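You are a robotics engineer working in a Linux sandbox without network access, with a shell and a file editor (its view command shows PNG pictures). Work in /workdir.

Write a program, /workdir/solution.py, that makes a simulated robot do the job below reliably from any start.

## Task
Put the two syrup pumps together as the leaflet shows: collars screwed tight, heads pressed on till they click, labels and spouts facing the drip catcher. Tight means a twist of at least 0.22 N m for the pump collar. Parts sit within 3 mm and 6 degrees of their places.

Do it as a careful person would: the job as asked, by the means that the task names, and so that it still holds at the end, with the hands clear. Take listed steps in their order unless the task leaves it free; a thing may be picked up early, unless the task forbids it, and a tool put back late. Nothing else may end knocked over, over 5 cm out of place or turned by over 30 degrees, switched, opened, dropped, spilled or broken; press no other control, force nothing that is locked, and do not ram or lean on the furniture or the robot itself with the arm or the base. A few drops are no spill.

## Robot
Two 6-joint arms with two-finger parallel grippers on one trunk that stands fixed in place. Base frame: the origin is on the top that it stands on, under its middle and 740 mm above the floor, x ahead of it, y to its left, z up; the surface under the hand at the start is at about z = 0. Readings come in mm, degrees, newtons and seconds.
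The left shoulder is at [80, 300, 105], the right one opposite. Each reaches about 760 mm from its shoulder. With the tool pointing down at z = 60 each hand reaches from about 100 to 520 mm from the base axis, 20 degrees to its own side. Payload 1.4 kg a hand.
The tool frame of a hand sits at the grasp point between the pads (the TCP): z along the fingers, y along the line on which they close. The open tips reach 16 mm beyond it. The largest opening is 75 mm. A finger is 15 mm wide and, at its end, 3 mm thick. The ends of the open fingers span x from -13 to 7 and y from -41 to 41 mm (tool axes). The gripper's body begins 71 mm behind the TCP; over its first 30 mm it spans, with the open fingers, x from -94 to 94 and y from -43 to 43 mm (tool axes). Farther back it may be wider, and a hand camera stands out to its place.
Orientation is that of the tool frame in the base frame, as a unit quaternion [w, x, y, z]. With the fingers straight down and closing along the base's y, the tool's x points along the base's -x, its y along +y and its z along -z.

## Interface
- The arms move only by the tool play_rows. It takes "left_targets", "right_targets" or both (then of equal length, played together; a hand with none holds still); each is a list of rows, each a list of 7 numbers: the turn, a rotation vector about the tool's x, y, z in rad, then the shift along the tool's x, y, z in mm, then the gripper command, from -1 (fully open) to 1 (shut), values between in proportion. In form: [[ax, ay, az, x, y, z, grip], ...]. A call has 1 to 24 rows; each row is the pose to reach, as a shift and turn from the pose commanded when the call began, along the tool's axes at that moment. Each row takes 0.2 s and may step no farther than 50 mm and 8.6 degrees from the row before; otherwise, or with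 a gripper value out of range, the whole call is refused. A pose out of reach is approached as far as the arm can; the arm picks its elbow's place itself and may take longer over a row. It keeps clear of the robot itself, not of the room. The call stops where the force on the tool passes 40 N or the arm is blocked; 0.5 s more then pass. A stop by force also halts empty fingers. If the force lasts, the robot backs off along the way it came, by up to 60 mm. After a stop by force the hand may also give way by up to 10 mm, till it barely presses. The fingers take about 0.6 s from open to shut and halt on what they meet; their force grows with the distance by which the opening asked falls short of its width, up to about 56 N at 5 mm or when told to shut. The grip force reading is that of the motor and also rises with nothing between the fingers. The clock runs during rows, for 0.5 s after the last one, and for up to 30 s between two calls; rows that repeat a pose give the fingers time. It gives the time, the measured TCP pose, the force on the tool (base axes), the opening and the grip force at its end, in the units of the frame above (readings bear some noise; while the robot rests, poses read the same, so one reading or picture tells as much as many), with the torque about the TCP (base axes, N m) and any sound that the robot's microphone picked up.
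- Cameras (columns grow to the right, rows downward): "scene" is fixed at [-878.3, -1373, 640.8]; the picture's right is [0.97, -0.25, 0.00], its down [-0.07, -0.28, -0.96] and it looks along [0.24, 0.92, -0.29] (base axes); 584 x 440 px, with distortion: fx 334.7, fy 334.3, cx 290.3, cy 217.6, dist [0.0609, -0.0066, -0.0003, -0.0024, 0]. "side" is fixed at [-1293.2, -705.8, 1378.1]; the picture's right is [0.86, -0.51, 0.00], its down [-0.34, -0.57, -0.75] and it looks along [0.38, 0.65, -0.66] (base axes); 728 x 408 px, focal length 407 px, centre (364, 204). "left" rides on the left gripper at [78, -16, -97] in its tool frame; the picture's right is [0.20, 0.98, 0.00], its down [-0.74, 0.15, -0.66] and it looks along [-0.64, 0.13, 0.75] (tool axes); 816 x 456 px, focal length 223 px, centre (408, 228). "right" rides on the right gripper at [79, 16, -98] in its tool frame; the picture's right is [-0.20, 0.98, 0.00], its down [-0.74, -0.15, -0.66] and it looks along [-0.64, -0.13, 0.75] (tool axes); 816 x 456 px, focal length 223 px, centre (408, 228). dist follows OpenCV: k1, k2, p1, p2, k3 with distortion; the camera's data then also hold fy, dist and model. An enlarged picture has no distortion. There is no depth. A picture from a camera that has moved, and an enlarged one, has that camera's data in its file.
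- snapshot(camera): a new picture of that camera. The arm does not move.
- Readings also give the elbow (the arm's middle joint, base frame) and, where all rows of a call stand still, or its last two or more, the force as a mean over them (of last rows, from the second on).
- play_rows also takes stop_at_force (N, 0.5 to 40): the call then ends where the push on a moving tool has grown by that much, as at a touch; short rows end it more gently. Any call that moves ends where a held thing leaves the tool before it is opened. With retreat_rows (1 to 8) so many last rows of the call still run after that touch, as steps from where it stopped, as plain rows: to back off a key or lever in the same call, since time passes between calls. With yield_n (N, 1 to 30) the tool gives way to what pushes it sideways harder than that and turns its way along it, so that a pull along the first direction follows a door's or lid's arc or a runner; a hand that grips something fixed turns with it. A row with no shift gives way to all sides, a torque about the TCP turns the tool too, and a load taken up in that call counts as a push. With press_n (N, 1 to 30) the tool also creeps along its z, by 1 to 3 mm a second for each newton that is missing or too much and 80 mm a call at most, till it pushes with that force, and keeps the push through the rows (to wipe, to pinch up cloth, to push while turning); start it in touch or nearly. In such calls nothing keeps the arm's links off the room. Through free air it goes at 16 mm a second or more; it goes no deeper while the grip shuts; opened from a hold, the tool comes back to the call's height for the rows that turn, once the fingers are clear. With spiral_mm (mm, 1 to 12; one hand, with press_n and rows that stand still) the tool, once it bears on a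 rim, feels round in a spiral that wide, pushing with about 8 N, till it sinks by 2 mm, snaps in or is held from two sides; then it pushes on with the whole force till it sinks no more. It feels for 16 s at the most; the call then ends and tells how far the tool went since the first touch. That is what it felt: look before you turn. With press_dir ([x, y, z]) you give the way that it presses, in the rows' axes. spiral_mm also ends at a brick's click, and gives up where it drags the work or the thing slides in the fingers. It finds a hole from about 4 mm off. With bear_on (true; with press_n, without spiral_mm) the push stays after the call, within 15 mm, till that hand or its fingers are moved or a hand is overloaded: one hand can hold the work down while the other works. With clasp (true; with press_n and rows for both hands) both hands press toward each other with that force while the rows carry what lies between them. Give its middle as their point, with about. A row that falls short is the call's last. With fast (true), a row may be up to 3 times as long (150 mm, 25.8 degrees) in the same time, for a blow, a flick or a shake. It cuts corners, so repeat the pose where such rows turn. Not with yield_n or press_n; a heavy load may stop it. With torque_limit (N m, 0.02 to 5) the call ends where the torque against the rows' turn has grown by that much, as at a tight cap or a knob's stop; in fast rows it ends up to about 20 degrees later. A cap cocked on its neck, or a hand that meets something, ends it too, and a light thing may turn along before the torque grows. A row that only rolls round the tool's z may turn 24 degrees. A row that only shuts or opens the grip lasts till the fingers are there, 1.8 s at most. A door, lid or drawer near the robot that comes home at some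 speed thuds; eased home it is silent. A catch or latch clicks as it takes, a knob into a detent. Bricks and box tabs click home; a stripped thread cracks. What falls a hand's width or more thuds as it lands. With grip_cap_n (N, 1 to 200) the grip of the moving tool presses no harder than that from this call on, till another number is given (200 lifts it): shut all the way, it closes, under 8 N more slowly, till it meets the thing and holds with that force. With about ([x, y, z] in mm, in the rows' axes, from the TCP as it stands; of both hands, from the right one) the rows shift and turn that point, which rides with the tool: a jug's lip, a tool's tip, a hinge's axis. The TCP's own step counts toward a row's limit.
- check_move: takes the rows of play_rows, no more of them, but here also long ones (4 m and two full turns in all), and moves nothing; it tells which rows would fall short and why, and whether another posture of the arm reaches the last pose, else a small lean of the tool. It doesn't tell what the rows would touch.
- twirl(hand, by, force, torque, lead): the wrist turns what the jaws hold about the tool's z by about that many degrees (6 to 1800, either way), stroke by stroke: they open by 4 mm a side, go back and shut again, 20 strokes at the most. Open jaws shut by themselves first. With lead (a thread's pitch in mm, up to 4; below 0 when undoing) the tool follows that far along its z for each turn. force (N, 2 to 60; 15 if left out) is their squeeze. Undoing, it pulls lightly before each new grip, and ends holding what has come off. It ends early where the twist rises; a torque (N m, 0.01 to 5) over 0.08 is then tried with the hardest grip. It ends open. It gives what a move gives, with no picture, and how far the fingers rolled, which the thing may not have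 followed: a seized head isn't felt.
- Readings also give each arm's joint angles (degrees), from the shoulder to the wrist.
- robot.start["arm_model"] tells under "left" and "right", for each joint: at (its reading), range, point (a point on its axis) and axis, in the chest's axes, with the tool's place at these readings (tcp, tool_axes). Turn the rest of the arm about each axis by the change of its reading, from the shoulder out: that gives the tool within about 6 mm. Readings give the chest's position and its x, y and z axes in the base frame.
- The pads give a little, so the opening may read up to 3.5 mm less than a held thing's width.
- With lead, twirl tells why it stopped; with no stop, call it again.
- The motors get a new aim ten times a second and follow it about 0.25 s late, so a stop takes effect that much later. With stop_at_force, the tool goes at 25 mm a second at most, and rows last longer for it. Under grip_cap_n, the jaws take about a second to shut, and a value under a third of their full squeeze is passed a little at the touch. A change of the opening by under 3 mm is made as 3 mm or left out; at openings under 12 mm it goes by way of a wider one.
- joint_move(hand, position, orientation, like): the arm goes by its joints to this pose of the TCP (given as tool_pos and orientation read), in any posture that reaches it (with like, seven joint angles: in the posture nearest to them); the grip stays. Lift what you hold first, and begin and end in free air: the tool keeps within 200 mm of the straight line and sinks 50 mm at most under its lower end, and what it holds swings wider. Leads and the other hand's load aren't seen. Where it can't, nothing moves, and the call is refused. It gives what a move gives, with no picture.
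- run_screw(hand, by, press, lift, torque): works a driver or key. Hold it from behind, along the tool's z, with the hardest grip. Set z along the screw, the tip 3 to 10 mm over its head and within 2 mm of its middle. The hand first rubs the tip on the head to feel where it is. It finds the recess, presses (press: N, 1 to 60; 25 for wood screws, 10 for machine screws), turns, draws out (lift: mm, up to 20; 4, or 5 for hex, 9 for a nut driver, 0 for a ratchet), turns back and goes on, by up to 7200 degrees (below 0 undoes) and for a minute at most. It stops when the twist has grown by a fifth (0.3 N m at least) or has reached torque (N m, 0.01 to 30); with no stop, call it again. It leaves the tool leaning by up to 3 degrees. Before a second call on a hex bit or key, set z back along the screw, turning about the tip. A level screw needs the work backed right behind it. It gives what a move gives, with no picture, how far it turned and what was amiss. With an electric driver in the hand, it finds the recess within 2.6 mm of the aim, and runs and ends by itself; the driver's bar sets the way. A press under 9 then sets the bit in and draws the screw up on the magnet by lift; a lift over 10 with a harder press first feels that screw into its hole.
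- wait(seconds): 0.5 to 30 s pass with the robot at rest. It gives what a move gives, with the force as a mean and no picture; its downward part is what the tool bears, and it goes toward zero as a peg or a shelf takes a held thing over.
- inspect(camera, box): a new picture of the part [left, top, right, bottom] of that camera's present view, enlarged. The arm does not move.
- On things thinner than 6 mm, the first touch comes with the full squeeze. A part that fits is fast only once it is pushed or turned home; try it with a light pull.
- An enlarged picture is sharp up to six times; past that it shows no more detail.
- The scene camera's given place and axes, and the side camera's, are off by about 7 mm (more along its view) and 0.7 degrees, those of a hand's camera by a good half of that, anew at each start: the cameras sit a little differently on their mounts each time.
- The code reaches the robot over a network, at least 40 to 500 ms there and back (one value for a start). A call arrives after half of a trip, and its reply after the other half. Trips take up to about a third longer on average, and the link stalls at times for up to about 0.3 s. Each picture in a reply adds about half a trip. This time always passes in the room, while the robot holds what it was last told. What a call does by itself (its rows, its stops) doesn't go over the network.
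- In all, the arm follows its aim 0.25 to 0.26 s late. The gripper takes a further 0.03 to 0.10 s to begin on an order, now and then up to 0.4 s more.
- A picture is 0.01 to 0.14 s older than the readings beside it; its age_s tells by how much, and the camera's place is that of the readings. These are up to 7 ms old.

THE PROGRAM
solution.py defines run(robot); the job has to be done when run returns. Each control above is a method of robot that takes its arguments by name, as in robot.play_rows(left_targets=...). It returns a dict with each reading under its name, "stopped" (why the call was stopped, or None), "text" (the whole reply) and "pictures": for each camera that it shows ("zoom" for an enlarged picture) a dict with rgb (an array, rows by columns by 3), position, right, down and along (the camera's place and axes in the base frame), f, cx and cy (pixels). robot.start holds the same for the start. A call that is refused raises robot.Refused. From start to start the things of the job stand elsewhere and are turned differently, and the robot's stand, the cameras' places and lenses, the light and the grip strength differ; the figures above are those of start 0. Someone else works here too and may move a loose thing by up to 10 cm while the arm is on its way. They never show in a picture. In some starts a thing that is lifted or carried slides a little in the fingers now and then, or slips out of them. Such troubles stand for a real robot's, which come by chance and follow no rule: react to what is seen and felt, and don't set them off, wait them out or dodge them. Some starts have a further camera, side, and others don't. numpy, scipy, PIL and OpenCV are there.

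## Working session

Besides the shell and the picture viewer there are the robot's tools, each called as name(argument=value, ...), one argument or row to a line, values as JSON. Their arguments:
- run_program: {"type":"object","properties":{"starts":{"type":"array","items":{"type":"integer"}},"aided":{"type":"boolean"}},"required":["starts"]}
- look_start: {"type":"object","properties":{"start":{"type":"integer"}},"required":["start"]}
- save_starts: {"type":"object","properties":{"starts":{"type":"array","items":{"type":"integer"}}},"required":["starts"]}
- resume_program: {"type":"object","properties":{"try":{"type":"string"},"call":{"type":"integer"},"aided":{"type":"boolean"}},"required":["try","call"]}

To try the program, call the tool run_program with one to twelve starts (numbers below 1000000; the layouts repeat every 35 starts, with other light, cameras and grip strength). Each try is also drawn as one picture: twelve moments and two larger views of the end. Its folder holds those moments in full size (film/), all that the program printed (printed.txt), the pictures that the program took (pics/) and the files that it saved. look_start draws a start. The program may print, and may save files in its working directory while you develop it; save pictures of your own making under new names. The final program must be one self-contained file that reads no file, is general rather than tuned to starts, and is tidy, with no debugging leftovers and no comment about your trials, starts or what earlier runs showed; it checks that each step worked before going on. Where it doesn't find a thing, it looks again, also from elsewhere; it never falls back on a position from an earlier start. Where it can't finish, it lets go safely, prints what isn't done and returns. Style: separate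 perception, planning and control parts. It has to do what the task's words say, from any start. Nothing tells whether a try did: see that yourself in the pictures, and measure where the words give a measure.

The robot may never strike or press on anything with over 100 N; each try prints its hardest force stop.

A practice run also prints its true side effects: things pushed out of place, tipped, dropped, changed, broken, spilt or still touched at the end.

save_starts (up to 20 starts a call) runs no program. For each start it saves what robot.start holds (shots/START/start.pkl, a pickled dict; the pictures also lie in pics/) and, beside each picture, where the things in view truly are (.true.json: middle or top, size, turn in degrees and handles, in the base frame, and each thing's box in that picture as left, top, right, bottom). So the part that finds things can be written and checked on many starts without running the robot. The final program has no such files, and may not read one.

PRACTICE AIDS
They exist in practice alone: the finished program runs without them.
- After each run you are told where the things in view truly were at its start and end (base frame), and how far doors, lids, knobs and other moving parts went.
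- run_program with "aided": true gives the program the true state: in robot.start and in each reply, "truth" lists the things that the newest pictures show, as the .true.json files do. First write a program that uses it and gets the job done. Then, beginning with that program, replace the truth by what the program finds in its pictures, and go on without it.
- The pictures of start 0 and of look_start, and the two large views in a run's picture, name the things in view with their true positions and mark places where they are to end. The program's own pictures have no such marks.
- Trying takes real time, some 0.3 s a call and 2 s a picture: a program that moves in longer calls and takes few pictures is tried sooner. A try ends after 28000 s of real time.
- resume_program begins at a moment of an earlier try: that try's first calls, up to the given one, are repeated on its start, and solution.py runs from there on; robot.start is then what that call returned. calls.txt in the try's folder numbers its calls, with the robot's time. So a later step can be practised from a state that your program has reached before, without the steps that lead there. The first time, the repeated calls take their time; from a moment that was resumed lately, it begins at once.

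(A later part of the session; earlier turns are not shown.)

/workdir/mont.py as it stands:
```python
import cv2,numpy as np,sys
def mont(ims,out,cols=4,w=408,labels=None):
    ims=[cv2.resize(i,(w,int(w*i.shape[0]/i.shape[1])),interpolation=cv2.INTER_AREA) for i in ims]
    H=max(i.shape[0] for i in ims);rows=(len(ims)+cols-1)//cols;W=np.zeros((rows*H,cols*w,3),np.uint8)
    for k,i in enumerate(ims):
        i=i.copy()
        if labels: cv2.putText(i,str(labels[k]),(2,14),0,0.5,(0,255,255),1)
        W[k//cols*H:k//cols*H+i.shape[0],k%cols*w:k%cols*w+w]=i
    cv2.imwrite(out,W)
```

```bash
cd /workdir && cat src/m_skills.py exp6.py devlog.py
```

```text
# ======================================================================================
# Control: picking, placing and fitting
# ======================================================================================

SQUEEZE = {"catcher": 25, "brown jar": 40, "honey jar": 40, "barrel": 25, "spring": 12, "plunger": 25, "collar": 25, "head": 35}


def grip(arm, tool, width, force):
    """Goes straight to a tool pose and shuts the fingers on something of a width; tells whether they have it."""
    arm.line(tool, 8.0)
    arm.settle(tool)
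    arm.shut(force)
    note('gripped %.1f of %.1f miss %.1f' % (arm.opening, width, arm.miss(tool)))
    return -4.5 < arm.opening - width < 2.5


def let_go(arm, spare=SPARE_OPENING):
    arm.relax()
    arm.open(arm.opening + 2 + spare)
    arm.line(arm.tool @ shift(z=-APPROACH))


def pick(rig, thing, move):
    """Takes a thing with the grasp of a move and lifts it."""
    arm, hold, planned = rig.free_arm(move.hand), move.grasp.hold, thing.middle
    arm.open(hold.width + SPARE_OPENING)
    rig.travel_to(arm, thing.pose @ move.grasp.pose @ shift(z=-APPROACH))
    if not rig.measure(arm, thing):
        raise Mislaid(thing, f"the {thing.kind} isn't where it was")
    if norm(thing.middle - planned) > 14:
        raise Setback(f"the {thing.kind} has been moved")
    arm.settle(thing.pose @ move.grasp.pose @ shift(z=-APPROACH / 2), 1.5)
    rig.measure(arm, thing, 1.0, 1.0)
    if not grip(arm, thing.pose @ move.grasp.pose, hold.width, SQUEEZE[thing.kind]):
        raise Mislaid(thing, f"the fingers missed the {thing.kind}")
    arm.held, arm.hold, arm.load = thing, hold, inverse(arm.tool) @ thing.pose
    arm.line(moved(arm.tool, (0, 0, LIFT)), 8.0)
    rig.measure_held(arm)
    return arm


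def carry(rig, arm, place):
    """Brings the held thing over a place; returns the pose that the thing is to have there."""
    thing = arm.held
    grasps = alike_grasps(thing.kind, Grasp(inverse(arm.load), arm.hold, 0, 0.0))
    tool = Planner(rig.scene, rig.models, thing, grasps).best_tool(place, arm.hand)
    if tool is None:
        raise Setback(f"the {thing.kind} can't be put down as it is held")
    rig.travel_to(arm, moved(tool, (0, 0, place.rise)))
    return tool @ arm.load


def set_down(rig, arm, place):
    thing, goal = arm.held, carry(rig, arm, place)
    rig.measure_held(arm)
    arm.settle(moved(goal, (0, 0, 10)) @ inverse(arm.load), 1.5)
    left = arm.lower(moved(goal, (0, 0, -8)) @ inverse(arm.load), push=3.0, steered=12)
    note('set down left %.1f' % left)
    let_go(arm)
    thing.pose = goal
    if not rig.measure(arm, thing):
        raise Mislaid(thing, f"the {thing.kind} didn't stay where it was put")


def choose_move(rig, thing, goal, shunned):
    """The next move toward a goal; it is added to the shunned ones, in case it goes wrong."""
    planner = Planner(rig.scene, rig.models, thing)
    for _ in range(8):
        move = planner.next_move(goal, shunned)
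        if move is None:
            break
        shunned.append(move)
        if planner.can_carry(move, rig.parked_bodies(OTHER[move.hand])):
            return move
    raise Setback(f"there is no way to bring the {thing.kind} to its place")


def bring(rig, thing, goal, shunned):
    """Brings a thing over its place in the assembly; returns the arm and the pose that the thing is to have."""
    for _ in range(5):
        move = choose_move(rig, thing, goal, shunned)
        note('move %s %s tilt %.0f final %s' % (thing.kind, move.hand, lean_of(move.grasp.pose @ pose(TOOL_DOWN)), move.place.final))
        arm = pick(rig, thing, move)
        if move.place.final:
            return arm, carry(rig, arm, goal)
        set_down(rig, arm, move.place)
        shunned.clear()
    raise Setback(f"there is no good grasp to fit the {thing.kind} with")


@dataclass(frozen=True)
class Fitting:
    """How a part goes down onto its seat; heights are those of the part's foot in the seat's frame.

    It first meets the seat at entry, is let go at release and comes to rest at rest. It counts as in
    when it has come within slack of release. Its point at the height guide has to be steered best.
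    """
    entry: float
    release: float
    rest: float
    slack: float
    guide: float = 0.0
    push: float = 3.5
    spare: float = SPARE_OPENING


def trial_offsets(toward):
    """Sideways offsets to try in turn, first along the camera's line of sight, where pictures tell least."""
    ahead = unit(toward * (1, 1, 0))
    steps = [(0, 0), (0, 0), (1.8, 0), (-1.8, 0), (0, 1.5), (0, -1.5), (3.3, 0), (-3.3, 0)]
    return [along * ahead + across * np.cross(UP, ahead) for along, across in steps]


def find_seat(rig, arm, thing, *wishes):
    """Measures a thing below the held part; where that hides it, the hand steps aside for the picture."""
    if rig.measure(arm, thing, *wishes):
        return
    start, aside = arm.tool, unit(np.cross(UP, thing.middle - arm.eye))
    for offset in (aside * side * way + UP * rise for way, rise in ((65, 10), (90, 40)) for side in (1, -1)):
        space, way = rig.space(arm), blend(start, moved(start, offset), np.linspace(0.2, 1, 5))
        if space.clearance(space.postures(way)).min() > min(space.clearance(arm.joints[None])[0] - 1, 6):
            arm.line(way[-1])
            shown = rig.measure(arm, thing, *wishes)
            arm.line(start)
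            if shown:
                return
    raise Mislaid(thing, f"the {thing.kind} isn't where it was")


def insert(rig, arm, goal, locate_seat, fitting):
    """Lowers the held part onto its seat, which locate_seat measures; goal is where the part is to rest."""
    thing, sight = arm.held, arm.held.middle - arm.eye
    for offset in trial_offsets(sight):
        for gap in (12.0, 7.0):
            rig.measure_held(arm)
            seat = moved(upright(*locate_seat(arm)[:3, 3], yaw_of(goal)), offset)
            guide = apply(arm.load, (0, 0, fitting.guide))
            arm.settle(seat @ shift(z=fitting.entry + gap) @ inverse(arm.load), 0.8, guide)
        tool = seat @ shift(z=fitting.release - 3 * (fitting.release == fitting.rest)) @ inverse(arm.load)
        steered = seat[2, 3] + fitting.entry + 1 - (tool @ arm.load)[2, 3]
        note('over %s %s' % (thing.kind, difference(thing.pose, seat)))
        left = arm.lower(tool, fitting.push, steered, point=guide)
        for _ in range(4):
            if thing.pose[2, 3] - seat[2, 3] < fitting.release + fitting.slack:
                note('in %s %s' % (thing.kind, difference(thing.pose, seat)))
                return seat
            arm.wiggle()
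            left, before = arm.lower(tool, fitting.push + 1.5, point=guide), left
            if before - left < 2.5:
                break
        note('blocked %s %s' % (thing.kind, difference(thing.pose, seat)))
        rig.view(arm)
        arm.line(moved(arm.level_with(tool), (0, 0, steered + 12 - left)), 6.0)
    raise Setback(f"the {thing.kind} doesn't go in")


def shove(rig, thing, stand, way, length):
    """Pushes a thing with the shut fingertips; way is the frame, on the stand, along whose y they go."""
    plan = best_shove(rig.scene, rig.models, thing, stand.pose @ way, length)
    if plan is None:
        raise Setback(f"there is no room to push the {thing.kind}")
    arm, tool_on_stand = rig.free_arm(plan[0]), inverse(stand.pose) @ plan[1]
    arm.open(FULL_OPENING)
    rig.travel_to(arm, plan[1] @ shift(z=-APPROACH))
    if not rig.measure(arm, stand):
        raise Mislaid(stand, "the stand isn't where it was")
    arm.shut(10)
    tool, ahead = stand.pose @ tool_on_stand, (stand.pose @ way)[:3, 1]
    arm.line(moved(tool, (0, 0, LIFT)))
    if arm.lower(tool, steered=0, step=5.0) > 3:
        raise Setback(f"the fingers don't get down beside the {thing.kind}")
    for gone in np.arange(3, length + 9, 3):
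        arm.through(moved(tool, ahead * gone)[None])
        note('  shove %.0f at %s strain %s' % (gone, apply(inverse(stand.pose), apply(arm.tool, PAD)), arm.force()))
        if (arm.tool - tool)[:3, 3] @ ahead > length or arm.force() @ ahead > 4:
            break
    arm.relax()
    arm.line(moved(arm.tool, -8 * ahead) @ shift(z=-APPROACH))
    arm.open(FULL_OPENING)
    return arm


def screw(rig, collar, hands):
    """Turns a collar clockwise, stroke by stroke, till it is tight."""
    plan = longest_stroke(rig.models, rig.scene.obstacles(collar), collar, hands)
    if plan is None:
        raise Setback("there is no room to turn the collar")
    (hand, grasp, angle), width = plan, HOLDS["collar"][0].width
    note('stroke %s tilt %.0f angle %.0f' % (hand, lean_of(grasp @ pose(TOOL_DOWN)), angle))
    arm = rig.free_arm(hand)
    arm.open(width + SPARE_OPENING)
    rig.travel_to(arm, collar.pose @ grasp @ shift(z=-APPROACH))
    total = 0
    for stroke in range(int(1500 / angle) + 1):
        rig.measure(arm, collar, 1.5, 2.0, 1.0)
        first, axis = plumb(collar.pose) @ grasp, collar.pose[:3, 3]
        if not grip(arm, first, width, 30):
            raise Setback("the fingers missed the collar")
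        twist = 0
        for turned in np.arange(6, angle + 1, 6):
            arm.through(spun(first, axis, -turned)[None], force=(0, 0, -3))
            twist = -arm.twist()
            note('  turn %.0f got %.1f strain %s twist %.2f T %.2f %s' % (total + turned, -difference(arm.tool, first)[2], arm.force(), twist, _R[0].last[hand + '_wrist_torque'][2], arm.heard))
            if twist > 0.4:
                break
        total += turned
        arm.relax()
        arm.open(width + SPARE_OPENING)
        if twist > 0.4:
            arm.line(arm.tool @ shift(z=-APPROACH))
            return arm
        arm.through(np.array([spun(first, axis, -back) for back in np.linspace(turned, 0, 12)]), 16.0)
    raise Setback("the collar doesn't get tight")


def press_home(arm, point):
    """Presses the held part straight down, harder and harder, till it clicks."""
    start, arm.heard = arm.tool, ""
    for force in np.arange(4, 37, 3):
        arm.through(arm.level_with(start)[None], 6.0, (0, 0, -force), point)
        note('  press %.0f moved %s strain %s F %s %s' % (force, difference(arm.tool, start), arm.force(point), _R[0].last[arm.hand + '_wrist_force'], arm.heard))
        if "click" in arm.heard:
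            return True
    return False
FITTINGS={'brown jar':Fitting(40,0,0,5),'honey jar':Fitting(40,0,0,5),'barrel':Fitting(134,35,16,12,60),'spring':Fitting(149,137,81,5,spare=10),'plunger':Fitting(149,114,114,12),
 'collar':Fitting(189,129,129,5,27),'head':Fitting(189,185,185,2,push=2.5)}
def put(rig,kind,k):
    S=rig.scene;stand=S.of('stand')[0];F=FITTINGS[kind];sock=shift((-SOCKET_X,SOCKET_X)[k],SOCKET_Y,STAND_FLOOR);jar=S.of(JARS[k])[0]
    base=lambda:plumb(stand.pose@sock) if kind in JARS else upright(*jar.pose[:3,3],yaw_of(stand.pose))
    near=lambda kd:min(S.of(kd),key=lambda t:norm((t.pose-jar.pose)[:2,3])+1000*(not t.fitted))
    def locate(arm):
        if kind in JARS: find_seat(rig,arm,stand,2,2);return base()
        rig.measure(arm,jar,2,2);ax=apply(jar.pose,(0,0,134));f=upright(*(ax-(0,0,134)))
        for kd in {'barrel':(),'spring':('barrel',),'plunger':('barrel',),'collar':('barrel','plunger'),'head':('collar','plunger')}[kind]:
            t=near(kd);t.pose=upright(*f[:2,3],f[2,3]+t.z);rig.measure(arm,t,0.7,1.0 if kd=='barrel' else 3,0.7);top=apply(t.pose,(0,0,t.shape.high[2]));note('top of %s %s'%(kd,top-f[:3,3]));t.z=t.pose[2,3]-f[2,3];xy=top[:2]
        return f if kind=='barrel' else upright(*xy,f[2,3])
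    g0=base()@shift(z=F.rest);thing=min([t for t in S.of(kind) if not t.fitted],key=lambda t:norm(t.middle-g0[:3,3]))
    arm,goal=bring(rig,thing,Place(g0,F.release-F.rest,F.entry+14-F.rest,True,F.spare),[])
    seat=insert(rig,arm,goal,locate,F);rig.view(arm)
    if kind=='head': note('click %s'%press_home(arm,apply(arm.load,(0,0,10))));rig.view(arm)
    z=thing.pose[2,3]-seat[2,3];let_go(arm,F.spare);thing.z=F.rest if kind not in('collar','head','plunger') else z;thing.pose=seat@shift(z=thing.z);thing.fitted=True;rig.view(arm)
    if kind=='spring': S.things.remove(thing);return
    rig.measure(arm,thing,1.5,3,1.5);note('rests %s %s'%(kind,difference(thing.pose,seat)));thing.z=thing.pose[2,3]-seat[2,3]
    return thing
def catcher(rig):
    S=rig.scene;stand=S.of('stand')[0];c=S.of('catcher')[0];off=shift(0,TRAY_Y-19,TRAY_RIM)
    arm,goal=bring(rig,c,Place(plumb(stand.pose@off),0,25,True,9),[]);spin=inverse(plumb(stand.pose@off))@goal
    for z in(20,10):
        rig.measure_held(arm);rig.measure(arm,stand);goal=plumb(stand.pose@off)@spin;arm.settle(moved(goal,(0,0,z))@inverse(arm.load))
    arm.lower(moved(goal,(0,0,-3))@inverse(arm.load),2.5,5);let_go(arm,9);c.pose=goal@shift(z=-2)
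    arm=shove(rig,c,stand,shift(0,TRAY_Y-19-27-14,TRAY_RIM+3),28)
    c.pose=stand.pose@shift(0,TRAY_Y,STAND_FLOOR);rig.measure(arm,stand,1,1);rig.measure(arm,c,2,2,2);note('catcher %s'%difference(inverse(stand.pose)@c.pose,shift()));c.fitted=True
def collar(rig,k):
    t=put(rig,'collar',k);checkpoint(rig,'collaron%d'%k);arm=screw(rig,t,HANDS);z=t.pose[2,3];rig.measure(arm,t,1,3,1);t.z=t.pose[2,3]-rig.scene.of(JARS[k])[0].pose[2,3];note('tight at %.1f'%t.z)
def survey(rig):
    V=rig.survey();note('missing %s'%rig.scene.missing())
    for jar in rig.scene.of(*JARS): rig.read_label(jar,V)
STEPS=[('survey',survey),('catcher',catcher)]+[(JARS[k][:5],lambda r,k=k:put(r,JARS[k],k)) for k in(0,1)]+[(f'{kd}{k}',lambda r,k=k,kd=kd:collar(r,k) if kd=='collar' else put(r,kd,k)) for kd in('barrel','spring','plunger','collar','head') for k in(0,1)]
def run(robot):
    st=_pk.loads(_b64.b64decode(STATE)) if 'STATE' in globals() else None
    R=Logged(robot,st['n'] if st else 0);rig=Rig(R);names=[n for n,_ in STEPS];first=0
    if st: restore(rig,st);first=names.index(st['name'])+1
    try:
        for name,f in STEPS[first:]: f(rig);checkpoint(rig,name)
    except Exception as e:
        note(_tb.format_exc());checkpoint(rig,'fail');print(name,repr(e)[:200])
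    finally: R.save()

# ---------------------------------------------------------------- dev only
import pickle as _pk, time as _tm, traceback as _tb, base64 as _b64
np.set_printoptions(precision=1,suppress=True,linewidth=170)
_T=[0];_R=[None];_N=[]
class Logged:
    def __init__(s,robot,n=0):
        s._r=robot;s.start=robot.start;s.Refused=robot.Refused;s.log=[];s.n=n;s._rec('start',{},robot.start);_R[0]=s
    def _rec(s,name,kw,r):
        d={k:v for k,v in r.items() if k!='pictures'};d['pictures']={}
        for c,p in r.get('pictures',{}).items():
            d['pictures'][c]={k:v for k,v in p.items() if k!='rgb'}
            cv2.imwrite(f'im{s.n:04d}{c}.png',p['rgb'][...,::-1])
        s.log.append((s.n,name,kw,d));s.n+=1;s.last=r;_T[0]=r.get('time',_T[0])
        for l in r.get('text','').split('\n'):
            if any(w in l.lower() for w in('sound','click','thud','crack','heard','microphone')): note('SOUND '+l[:150])
    def __getattr__(s,name):
        def call(**kw):
            r=getattr(s._r,name)(**kw);s._rec(name,kw,r);return r
        return call
    def save(s): _pk.dump(s.log,open('log.pkl','wb'));_pk.dump(_N,open('fits.pkl','wb'))
def _vd(v):
    n=[e[0] for e in _R[0].log if e[3]['pictures']][-1] if not hasattr(v,'n') else v.n
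    return dict(n=n,hand=v.hand,focal=v.focal,centre=v.centre,joints=v.joints,play=v.play,opening=v.opening,camera=v.camera,mount=v.mount)
_view=Arm.view
def _numbered(self,box=None):
    v=_view(self,box);v.n=_R[0].n-1;return v
Arm.view=_numbered
def note(text,thing=None,fit=None,views=(),others=(),axes=None):
    R=_R[0]
    if R is None: return
    if fit is not None:
        d=difference(pose(fit.pose[:3,:3],apply(fit.pose,thing.shape.middle)),pose(thing.pose[:3,:3],thing.middle))
        if axes is not None: d=np.r_[d[:3]@axes[:3,:3],d[3:]@axes[:3,:3]]
        _N.append(dict(text=text,kind=thing.kind,before=thing.pose.copy(),pose=fit.pose,support=fit.support,views=[_vd(v) for v in views],others=[(o.kind,o.pose.copy()) for o in others if hasattr(o,'kind')]))
        text='#%d %s %s s%.2f n%d d%s at %s'%(len(_N)-1,text,thing.kind,fit.support,fit.seen,d,fit.pose[:3,3])
    open('notes.txt','a').write('%d t%.0f %s\n'%(R.n-1,_T[0],text))
def checkpoint(rig,name,extra=None):
    S=rig.scene
    st=dict(n=_R[0].n-1,models={h:m.values for h,m in rig.models.items()},things=[(t.kind,t.pose,t.fitted) for t in S.things],zs=[getattr(t,'z',0) for t in S.things],heights=np.int8(S.clutter.shape.heights),extent=S.extent,
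        arms={h:dict(joints=a.joints,opening=a.opening,hold=a.hold and a.hold.__dict__,grip=a.grip,play=a.play,aim=a.aim,lead=a.lead,load=a.load,held=S.things.index(a.held) if a.held else None) for h,a in rig.arms.items()},extra=extra,name=name)
    _pk.dump(st,open(f'state_{name}.pkl','wb'));note('CHECKPOINT '+name);_R[0].save()
def restore(rig,st):
    S=rig.scene
    for h,v in st['models'].items(): rig.models[h].values=v
    S.things=[Thing(SHAPES[k],p,k,f) for k,p,f in st['things']];S.clutter=Body(Relief(np.float64(st['heights']),2*CELL),shift(*WORK_AREA[0]));S.extent=st['extent']
    for t,z in zip(S.things,st['zs']): t.z=z
    for h,d in st['arms'].items():
        a=rig.arms[h];a.grip,a.play,a.aim,a.lead,a.load=d['grip'],d['play'],d['aim'],d['lead'],d['load'];a.hold=d['hold'] and Hold(**d['hold']);a.held=None if d['held'] is None else S.things[d['held']]
def truth_of(name):
    return [t for t in _R[0].last.get('truth',[]) if name in t['name']]
```

```bash
cd /workdir && cat dev.py mock.py show.py calls.py; ls runs; cat shots/1/pics/*scene.true.json | head -c 5000
```

```text
import glob,pickle,sys,os,time,json
for _f in sorted(glob.glob('/workdir/src/[a-z]_*.py')): exec(compile(open(_f).read(),_f,'exec'))
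np.set_printoptions(precision=2,suppress=True,linewidth=170)
from mont import mont
def unquat(q): return Rotation.from_quat([q[1],q[2],q[3],q[0]]).as_matrix()
def old_views(run):
    L=pickle.load(open(f'runs/{run}/log.pkl','rb'));V=[];play={h:0 for h in HANDS};last={h:0.4 for h in HANDS}
    for e in L:
        if e['kind']=='play':
            h=e['hand'];q=e['r'][h+'_joint angles'][0];play[h]=np.clip(play[h]-(q-last[h])/0.1,-1,1);last[h]=q;continue
        h=e['hand'];p=list(e['r']['pics'].values())[0]
        T=pose(Rotation.from_matrix(np.c_[p['right'],p['down'],p['along']]).as_matrix(),p['position'])
        v=View(h,cv2.imread(f"runs/{run}/im{e['n']:04d}.png")[...,::-1].copy(),p['f'],np.array([p['cx'],p['cy']])-0.5,joint_angles(h,T@inverse(CAMERA_MOUNT[h])),play[h],75.,T)
        v.n=e['n'];v.kind=e['kind'];V.append(v)
    return V
def cal_views(run):
    D,M=pickle.load(open(f'pics/cal_{run}.pkl','rb'));V=[]
    for d in D:
        v=View(d['hand'],d['rgb'],d['focal'],d['centre'],d['joints'],d['play'],75.,d['camera']);v.mount=ArmModel(v.hand,M[v.hand]).mount();v.n=d['n'];v.kind=d['kind'];v.good=d['good'];V.append(v)
    return V
def truth0(run):
    L=pickle.load(open(f'runs/{run}/log.pkl','rb'));out={}
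    for e in L:
        for t in e['r'].get('truth',[]): out[(t['name'],tuple(t['centre']))]=t
    return list(out.values())
def rectify(v,O,ex,ey,xr,yr,s=8,grid=10,gain=1.6):
    X,Y=np.meshgrid(np.arange(xr[0],xr[1],1/s),np.arange(yr[1],yr[0],-1/s));P=np.array(O)+X[...,None]*ex+Y[...,None]*ey
    uv,_=v.project(P);im=cv2.convertScaleAbs(cv2.remap(v.rgb,uv.astype('f4'),None,cv2.INTER_CUBIC)[...,::-1].copy(),alpha=gain)
    for x in range(int(np.ceil(xr[0]/grid))*grid,int(xr[1]),grid):
        for y in range(int(np.ceil(yr[0]/grid))*grid,int(yr[1])+1,grid): cv2.circle(im,(int((x-xr[0])*s),int((yr[1]-y)*s)),1,(0,255,0) if x and y else (0,0,255),-1)
    return im
def best_views(V,X,n=6,rad=0,key=None):
    c=[]
    for v in V:
        uv,d=v.project(np.array(X,float));r=rad*v.focal/max(d,1)
        if v.kind=='zoom' and v.good and v.inside(uv,d,r+2): c.append((key(v) if key else -v.focal/d,v))
    return [v for _,v in sorted(c,key=lambda a:a[0])[:n]]
def draw(im,v,body,col=(0,255,0),others=(),sp=1,rad=0):
    eye=v.camera[:3,3];P,_=body.shape.edges(apply(inverse(body.pose),eye),sp);P=apply(body.pose,P)
    h=body.hides(P,eye,-0.35)
    for o in others: h|=o.hides(P,eye,0)
    uv,d=v.project(P[~h])
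    for u in uv[v.inside(uv,d)]:
        if rad: cv2.circle(im,(int(round(u[0])),int(round(u[1]))),rad,col,-1)
        else: im[int(round(u[1])),int(round(u[0]))]=col
    return im
def bgr(v,gain=1.4): return cv2.convertScaleAbs(v.rgb[...,::-1].copy(),alpha=gain)
KIND={'syrup stand':'stand','drip catcher':'catcher','brown sugar jar':'brown jar','honey jar':'honey jar','pump barrel':'barrel','pump spring':'spring','pump plunger':'plunger','pump collar':'collar','pump head':'head','parts drainer':'drainer'}
def truth_body(t):
    k=KIND.get(t['name'])
    if k is None: return None,None
    S=SHAPES[k];R=turn(2,t['yaw'])@turn(0,t['tilt'])
    return k,Body(S,pose(R,np.array(t['centre'])-R@S.middle))
def crop(im,v,b,pad=1.15,size=300):
    uv,d=v.project(apply(b.pose,b.shape.surface));lo,hi=uv.min(0),uv.max(0);c=(lo+hi)/2;r=max((hi-lo).max()/2*pad,12)
    s=size/2/r;Mx=np.array([[s,0,size/2-c[0]*s],[0,s,size/2-c[1]*s]]);return Mx
def overlay(v,b,others=(),size=300,gain=1.5,pad=1.15):
    Mx=crop(None,v,b,pad,size);im=cv2.warpAffine(bgr(v,gain),Mx,(size,size),flags=cv2.INTER_CUBIC)
    P,px,_,_=visible_edges(v,b,others,250)
    for u in px@Mx[:,:2].T+Mx[:,2]:
        if 0<=u[0]<size-1 and 0<=u[1]<size-1: im[int(round(u[1])),int(round(u[0]))]=(0,255,0)
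    return im
def survey_views(run):
    V=[]
    for n,h,f,c,q,play,qo in pickle.load(open(f'runs/{run}/survey.pkl','rb')):
        m=ArmModel(h);v=View(h,cv2.imread(f'runs/{run}/im{n:04d}{h}.png')[...,::-1].copy(),f,c,q,play,75.,m.camera(q,play),m.mount());v.qo=qo;V.append(v)
    return V
def calibrated(run,redo=False):
    V=survey_views(run);p=f'pics/cal_{run}.pkl'
    if redo or not os.path.exists(p):
        c=Calibration();t=time.time()
        for v in V: c.add(v)
        r=c.solve();print(run,'miss %.2f'%r,len(c.pairs),sum(len(x[2]) for x in c.pairs),'%.1fs'%(time.time()-t));pickle.dump(([v.camera for v in V],{h:c.models[h].values for h in HANDS}),open(p,'wb'))
    C,M=pickle.load(open(p,'rb'));M={h:ArmModel(h,M[h]) for h in HANDS}
    for v,c in zip(V,C):
        v.camera=c;v.mount=M[v.hand].mount();o=OTHER[v.hand]
        v.robot=ROBOT_BASE+link_bodies(v.hand,v.joints)+arm_bodies(o,v.qo,M[o].tool(v.qo),75)
    return V,M
def truths(run):
    out=[]
    for _,_,_,r in pickle.load(open(f'runs/{run}/log.pkl','rb')):
        for t in r.get('truth',[]):
            if not any(t['name']==o['name'] and norm(np.subtract(t['centre'],o['centre']))<5 for o in out): out.append(t)
    return out
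RUNS=[f'008_start{s}' for s in (0,1,4,5,8,9,13,17)]
def aligned_truth(run):
    p=f'pics/al_{run}.pkl'
    if not os.path.exists(p):
        V,M=calibrated(run);B=[truth_body(t) for t in truths(run)];B=[(k,b) for k,b in B if k];a=[];c=[]
        for k,b in B:
            if k in('collar','head','catcher'):
                f=fit_pose(b,freedom([.3,.3,2],[8,8,2]),V);a.append(b.middle);c.append(apply(f.pose,b.shape.middle))
        a,c=np.array(a),np.array(c);a0,c0=a.mean(0),c.mean(0);u,w=(a-a0)[:,:2],(c-c0)[:,:2]
        R=turn(2,np.degrees(np.arctan2((u[:,0]*w[:,1]-u[:,1]*w[:,0]).sum(),(u*w).sum())));G=pose(R,c0-R@a0);print(run,'rigid residual',np.abs(apply(G,a)-c).max(0))
        pickle.dump((G,[(k,G@b.pose) for k,b in B]),open(p,'wb'))
    G,L=pickle.load(open(p,'rb'));return G,[(k,Body(SHAPES[k],T)) for k,T in L]
def load_scene(run):
    T,H=pickle.load(open(f'pics/scene_{run}.pkl','rb'));S=Scene();S.things=[Thing(SHAPES[k],p,k) for k,p in T];S.clutter=Body(Relief(H,2*CELL),shift(*WORK_AREA[0]));return S
_ls=load_scene
def load_scene(run):
    S=_ls(run);p=np.array([t.middle[:2] for t in S.things if t.kind in HOLDS]);S.extent=np.array([[120,p[:,1].min()],[520,p[:,1].max()]]);return S
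def load_fits(run):
    F=pickle.load(open(f'runs/{run}/fits.pkl','rb'))
    for f in F:
        f['V']=[]
        for d in f['views']:
            g=glob.glob(f"runs/{run}/im{d['n']:04d}*.png");g=[x for x in g if 'zoom' in x or d['hand'] in x][0]
            f['V'].append(lambda d=d,g=g:View(d['hand'],cv2.imread(g)[...,::-1].copy(),d['focal'],d['centre'],d['joints'],d['play'],d['opening'],d['camera'],d['mount']))
    return F
def fit_image(f,k=0,pose_=None,gain=1.5):
    v=f['V'][k]();b=Body(SHAPES[f['kind']],f['pose'] if pose_ is None else pose_);im=bgr(v,gain)
    P,px,_,_=visible_edges(v,b,[Body(SHAPES[k],p) for k,p in f['others'] if norm(p[:3,3]-b.pose[:3,3])<300],400)
    for u in px: cv2.circle(im,(int(round(u[0]*8)),int(round(u[1]*8))),9,(0,255,0),-1,cv2.LINE_AA,3)
    return im
def sheet(ims,cols=2,w=680,out='pics/a.png'):
    ims=[cv2.resize(i,(w,int(w*456/816)),interpolation=cv2.INTER_AREA) for i in ims];ims+=[ims[0]*0]*(-len(ims)%cols)
    cv2.imwrite(out,np.vstack([np.hstack(ims[i:i+cols]) for i in range(0,len(ims),cols)]))
def view_of(run,d):
    g=[x for x in glob.glob(f"runs/{run}/im{d['n']:04d}*.png") if 'zoom' in x or d['hand'] in x][0]
    v=View(d['hand'],cv2.imread(g)[...,::-1].copy(),d['focal'],d['centre'],d['joints'],d['play'],d['opening'],d['camera'],d['mount']);v.n=d['n'];return v
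def orbit(kind):
    out=[]
    for run in('013_start0','013_start9','013_start13'):
        st=pickle.load(open(f'runs/{run}/state_survey.pkl','rb'));O,_=pickle.load(open(f'runs/{run}/orbit.pkl','rb'))
        for i,(k,T,_) in enumerate(st['things']):
            if kind in k:
                vs=[view_of(run,z) for j,w,z in O if j==i];others=[Body(SHAPES[k2],T2) for j,(k2,T2,_) in enumerate(st['things']) if j!=i and 5<norm(T2[:3,3]-T[:3,3])<330]
                if len(vs)>2: out.append(dict(run=run,kind=k,pose=T,views=vs,others=others))
    return out
def upright_crop(v,b,size=(400,560),pad=1.08,gain=1.6):
    "re-rendered as by a level camera aimed at the body"
    z=unit(b.middle-v.eye);x=unit(np.cross(z,UP));R=np.c_[x,np.cross(z,x),z];P=(apply(b.pose,b.shape.surface)-v.eye)@R;u=P[:,:2]/P[:,2:]
    f=min(np.array(size)/2/np.abs(u).max(0))/pad;K=np.array([[f,0,size[0]/2],[0,f,size[1]/2],[0,0,1]]);K0=np.array([[v.focal,0,v.centre[0]],[0,v.focal,v.centre[1]],[0,0,1]])
    H=K@R.T@v.camera[:3,:3]@np.linalg.inv(K0);return cv2.warpPerspective(bgr(v,gain),H,size,flags=cv2.INTER_CUBIC),H
def grid(ims,cols,out='pics/a.png'):
    ims=list(ims)+[ims[0]*0]*(-len(ims)%cols);cv2.imwrite(out,np.vstack([np.hstack(ims[i:i+cols]) for i in range(0,len(ims),cols)]))
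def load_state(path):
    st=pickle.load(open(path,'rb'));S=Scene();S.things=[Thing(SHAPES[k],p,k,f) for k,p,f in st['things']];S.clutter=Body(Relief(np.float64(st['heights']),2*CELL),shift(*WORK_AREA[0]));S.extent=st['extent']
    return S,{h:ArmModel(h,v) for h,v in st['models'].items()},st
def lags(run):
    "per play call: n, hand, joints read, joints commanded, previous commanded, reply, kw"
    L=pickle.load(open(f'runs/{run}/log.pkl','rb'));rd=lambda r,h:pose(unquat(r[h+'_orientation']),r[h+'_tool_pos']);cmd={h:rd(L[0][3],h) for h in HANDS};out=[]
    for n,name,kw,r in L[1:]:
        for h in HANDS:
            if h+'_targets' in kw and name=='play_rows':
                row=np.array(kw[h+'_targets'][-1]);c0=cmd[h];cmd[h]=cmd[h]@small_motion(np.r_[np.degrees(row[:3]),row[3:6]]);T=rd(r,h)
                out.append((n,h,joint_angles(h,T),joint_angles(h,cmd[h]),joint_angles(h,c0),r,kw))
                if r['stopped']: cmd[h]=T
    return out
"""usage: mock.py run  -- runs solution.py against an ideal robot with a cached scene (no pictures)"""
import sys,os,pickle,time,numpy as np
run_name=sys.argv[1]
D={};exec(open('dev.py').read(),D)
V,M=D['calibrated'](run_name);SC=D['load_scene'](run_name);start=pickle.load(open(f'runs/{run_name}/log.pkl','rb'))[0][3]
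G={'__name__':'solution'};import types;mod=types.ModuleType('solution');sys.modules['solution']=mod;G=mod.__dict__
exec(compile(open('solution.py').read(),'solution.py','exec'),G);globals().update({k:v for k,v in G.items() if not k.startswith('__')})
os.makedirs(f'/tmp/mock/{run_name}',exist_ok=True);os.chdir(f'/tmp/mock/{run_name}');os.system('rm -f *')
class Robot:
    class Refused(Exception): pass
    def __init__(s):
        s.T={h:pose(D['unquat'](start[h+'_orientation']),start[h+'_tool_pos']) for h in HANDS};s.o={h:75. for h in HANDS};s.t=0;s.calls=0;s.start=s.reply()
    def reply(s):
        r=dict(stopped=None,text='',time=s.t,pictures={})
        for h in HANDS:
            q=Rotation.from_matrix(s.T[h][:3,:3]).as_quat();r.update({h+'_orientation':q[[3,0,1,2]],h+'_tool_pos':s.T[h][:3,3],h+'_opening':s.o[h],h+'_wrist_force':[0,0,0],h+'_wrist_torque':[0,0,0]})
        return r
    def play_rows(s,**kw):
        for h in HANDS:
            if h+'_targets' in kw:
                rows=np.array(kw[h+'_targets']);assert 1<=len(rows)<=24 and np.isfinite(rows).all()
                P=np.concatenate([[s.T[h]],s.T[h]@small_motion(np.c_[np.degrees(rows[:,:3]),rows[:,3:6]])]);d=difference(P[1:],P[:-1])
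                assert norm(d[:,:3]).max()<8.6 and norm(d[:,3:]).max()<50
                s.T[h]=P[-1];s.t+=0.2*len(rows)+0.9;s.calls+=1
                s.o[h]=(1-rows[-1,6])*37.5 if rows[-1,6]<1 else (s.o[h]-17 if 'grip_cap_n' in kw else s.o[h])
        return s.reply()
    def snapshot(s,camera,key=None):
        C=s.T[camera]@CAMERA_MOUNT[camera];r=s.reply();s.t+=2
        r['pictures'][key or camera]=dict(rgb=np.zeros((4,4,3),np.uint8),right=C[:3,0],down=C[:3,1],along=C[:3,2],position=C[:3,3],f=223,cx=408,cy=228);return r
    def wait(s,seconds): s.t+=seconds;return s.reply()
    def inspect(s,camera,box): return s.snapshot(camera,'zoom')
G['fit_pose']=lambda body,*a,**k:Fit(body.pose,0.9,100)
def stock(self,*a,**k):
    if self.things: return
    self.things=[Thing(SHAPES[t.kind],t.pose,t.kind) for t in SC.things];self.clutter=Body(Relief(SC.clutter.shape.heights,2*CELL),SC.clutter.pose);self.extent=SC.extent
def solve(self):
    for h in HANDS: self.models[h].values=M[h].values
    return 0.3
G['Scene'].take_stock=stock;G['Scene'].table_level=lambda s,v:0.;G['Scene'].map_the_rest=lambda s,v:0.;G['Calibration'].lower=lambda *a:0;G['Calibration'].add=lambda s,v:None;G['Calibration'].solve=solve
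G['label_votes']=lambda *a:np.array([[1,1],[1,0],[1,0],[1,0.]])
r=Robot();t=time.time();G['run'](r);print(run_name,'sim %.0f s, %d calls, cpu %.0f s'%(r.t,r.calls,time.time()-t))
# show.py run item...   item: #fit or picture number ; options w= c=
exec(open('dev.py').read())
run=sys.argv[1];o=dict(w=560,c=3);ims=[];F=None
for a in sys.argv[2:]:
    if '=' in a: o[a[0]]=int(a[2:]);continue
    r=run
    if ':' in a: r,a=a.split(':');F=None
    if a[0]=='f': F=F or load_fits(r);im=fit_image(F[int(a[1:])])
    else: im=cv2.convertScaleAbs(cv2.imread(sorted(glob.glob(f'runs/{r}/im{int(a):04d}*.png'))[-1]),alpha=1.5)
    cv2.putText(im,a,(8,30),0,1,(0,0,255),2);ims.append(im)
    if r!=run: F=None
sheet(ims,o['c'],o['w'])
# calls.py run a b : per call: commanded step (base axes), reading step, force
exec(open('dev.py').read());np.set_printoptions(precision=1)
L=pickle.load(open(f'runs/{sys.argv[1]}/log.pkl','rb'));rd=lambda r,h:pose(unquat(r[h+'_orientation']),r[h+'_tool_pos'])
cmd={h:rd(L[0][3],h) for h in HANDS};R=[tuple(map(int,a.split('-'))) for a in sys.argv[2:]];last=dict(cmd)
for n,name,kw,r in L[1:]:
    for h in HANDS:
        if h+'_targets' in kw:
            row=np.array(kw[h+'_targets'][-1]);c0=cmd[h];cmd[h]=cmd[h]@small_motion(np.r_[np.degrees(row[:3]),row[3:6]]);T=rd(r,h)
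            if any(a<=n<=b for a,b in R):
                lag=difference(cmd[h],T)
                print(n,h[0],len(kw[h+'_targets']),'cmd',difference(cmd[h],c0)[3:],'got',difference(T,last[h])[3:],'lag',lag[3:],'%.1f'%norm(lag[:3]),'F',np.array(r[h+'_wrist_force']),'Tz %.2f'%r[h+'_wrist_torque'][2],'o',r[h+'_opening'],(r['stopped'] or '')[:60],'|'.join(l for l in r['text'].split('\n') if not l.startswith(('left_','right_','chest','time','left j','right j')))[:200])
            last[h]=T
            if r['stopped']: cmd[h]=T
002_start1
003_start1
004_start1
005_start1
006_start1
006_start6
007_start1
007_start6
008_start0
008_start1
008_start13
008_start17
008_start4
008_start5
008_start8
008_start9
009_start0
009_start35
010_start0
010_start1
010_start17
010_start5
011_start0
012_start0
013_start0
013_start13
013_start9
014_start9
015_start0
015_start1
015_start4
015_start8
016_start0
016_start1
016_start4
016_start8
017_start4
{"time_s": 0.0, "things": [{"name": "syrup stand", "centre": [500.0, -159.0, 24.0], "size": [176.0, 132.0, 48.0], "yaw": 9.0, "tilt": 0, "foot_top_z": [0.0, 48.0], "box": [162, 193, 200, 206]}, {"name": "drip catcher", "centre": [287.0, -76.0, 9.0], "size": [160.0, 54.0, 17.0], "yaw": 170.0, "tilt": 0, "foot_top_z": [0.0, 17.0], "box": [186, 206, 204, 216]}, {"name": "brown sugar jar", "centre": [173.0, 96.0, 67.0], "size": [56.0, 56.0, 134.0], "yaw": -126.0, "tilt": 0, "foot_top_z": [0.0, 134.0], "box": [173, 197, 186, 225]}, {"name": "pump barrel", "centre": [347.0, 237.0, 14.0], "size": [32.0, 32.0, 133.0], "yaw": 91.0, "tilt": 88, "foot_top_z": [-4.0, 33.0], "box": [126, 214, 144, 222]}, {"name": "pump spring", "centre": [364.0, 24.0, 15.0], "size": [14.0, 14.0, 30.0], "yaw": 170.0, "tilt": 0, "foot_top_z": [0.0, 30.0]}, {"name": "pump plunger",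 "centre": [307.0, 218.0, 46.0], "size": [16.0, 16.0, 75.0], "yaw": -85.0, "tilt": 0, "foot_top_z": [8.0, 83.0], "box": [142, 206, 145, 218]}, {"name": "honey jar", "centre": [483.0, -324.0, 67.0], "size": [56.0, 56.0, 134.0], "yaw": 110.0, "tilt": 0, "foot_top_z": [0.0, 134.0], "box": [198, 175, 211, 199]}, {"name": "pump barrel", "centre": [188.0, -190.0, 11.0], "size": [32.0, 32.0, 133.0], "yaw": -50.0, "tilt": 85, "foot_top_z": [-14.0, 37.0], "box": [209, 206, 234, 212]}, {"name": "pump spring", "centre": [370.0, -222.0, 15.0], "size": [14.0, 14.0, 30.0], "yaw": -3.0, "tilt": 0, "foot_top_z": [0.0, 30.0]}, {"name": "pump collar", "centre": [402.0, 312.0, 16.0], "size": [42.0, 42.0, 31.0], "yaw": 72.0, "tilt": 0, "foot_top_z": [0.0, 31.0], "box": [112, 216, 121, 224]}, {"name": "pump head", "centre": [205.0, 360.0, 14.0], "size": [28.0, 72.0, 27.0], "yaw": 173.0, "tilt": 0, "foot_top_z": [0.0, 27.0], "box": [124, 226, 138, 233]}, {"name": "pump collar", "centre": [366.0, -309.0, 16.0], "size": [42.0, 42.0, 31.0], "yaw": -176.0, "tilt": 0, "foot_top_z": [0.0, 31.0]}, {"name": "pump head", "centre": [399.0, 115.0, 14.0], "size": [28.0, 72.0, 27.0], "yaw": 40.0, "tilt": 0, "foot_top_z": [0.0, 27.0]}, {"name": "parts drainer", "centre": [295.0, -270.0, 24.0], "size": [220.0, 60.0, 48.0], "yaw": -90.0, "tilt": 0, "foot_top_z": [0.0, 48.0], "box": [201, 194, 237, 210]}, {"name": "parts drainer", "centre": [305.0, 246.0, 24.0], "size": [220.0, 60.0, 48.0], "yaw": -85.0, "tilt": 0, "foot_top_z": [0.0, 48.0], "box": [117, 218, 149, 230]}, {"name": "leaflet", "centre": [561.0, 181.0, 133.0], "size": [420.0, 193.0, 265.0], "yaw": -86.0, "tilt": 0, "foot_top_z": [0.0, 265.0], "box": [76, 159, 164, 223]}]}
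```

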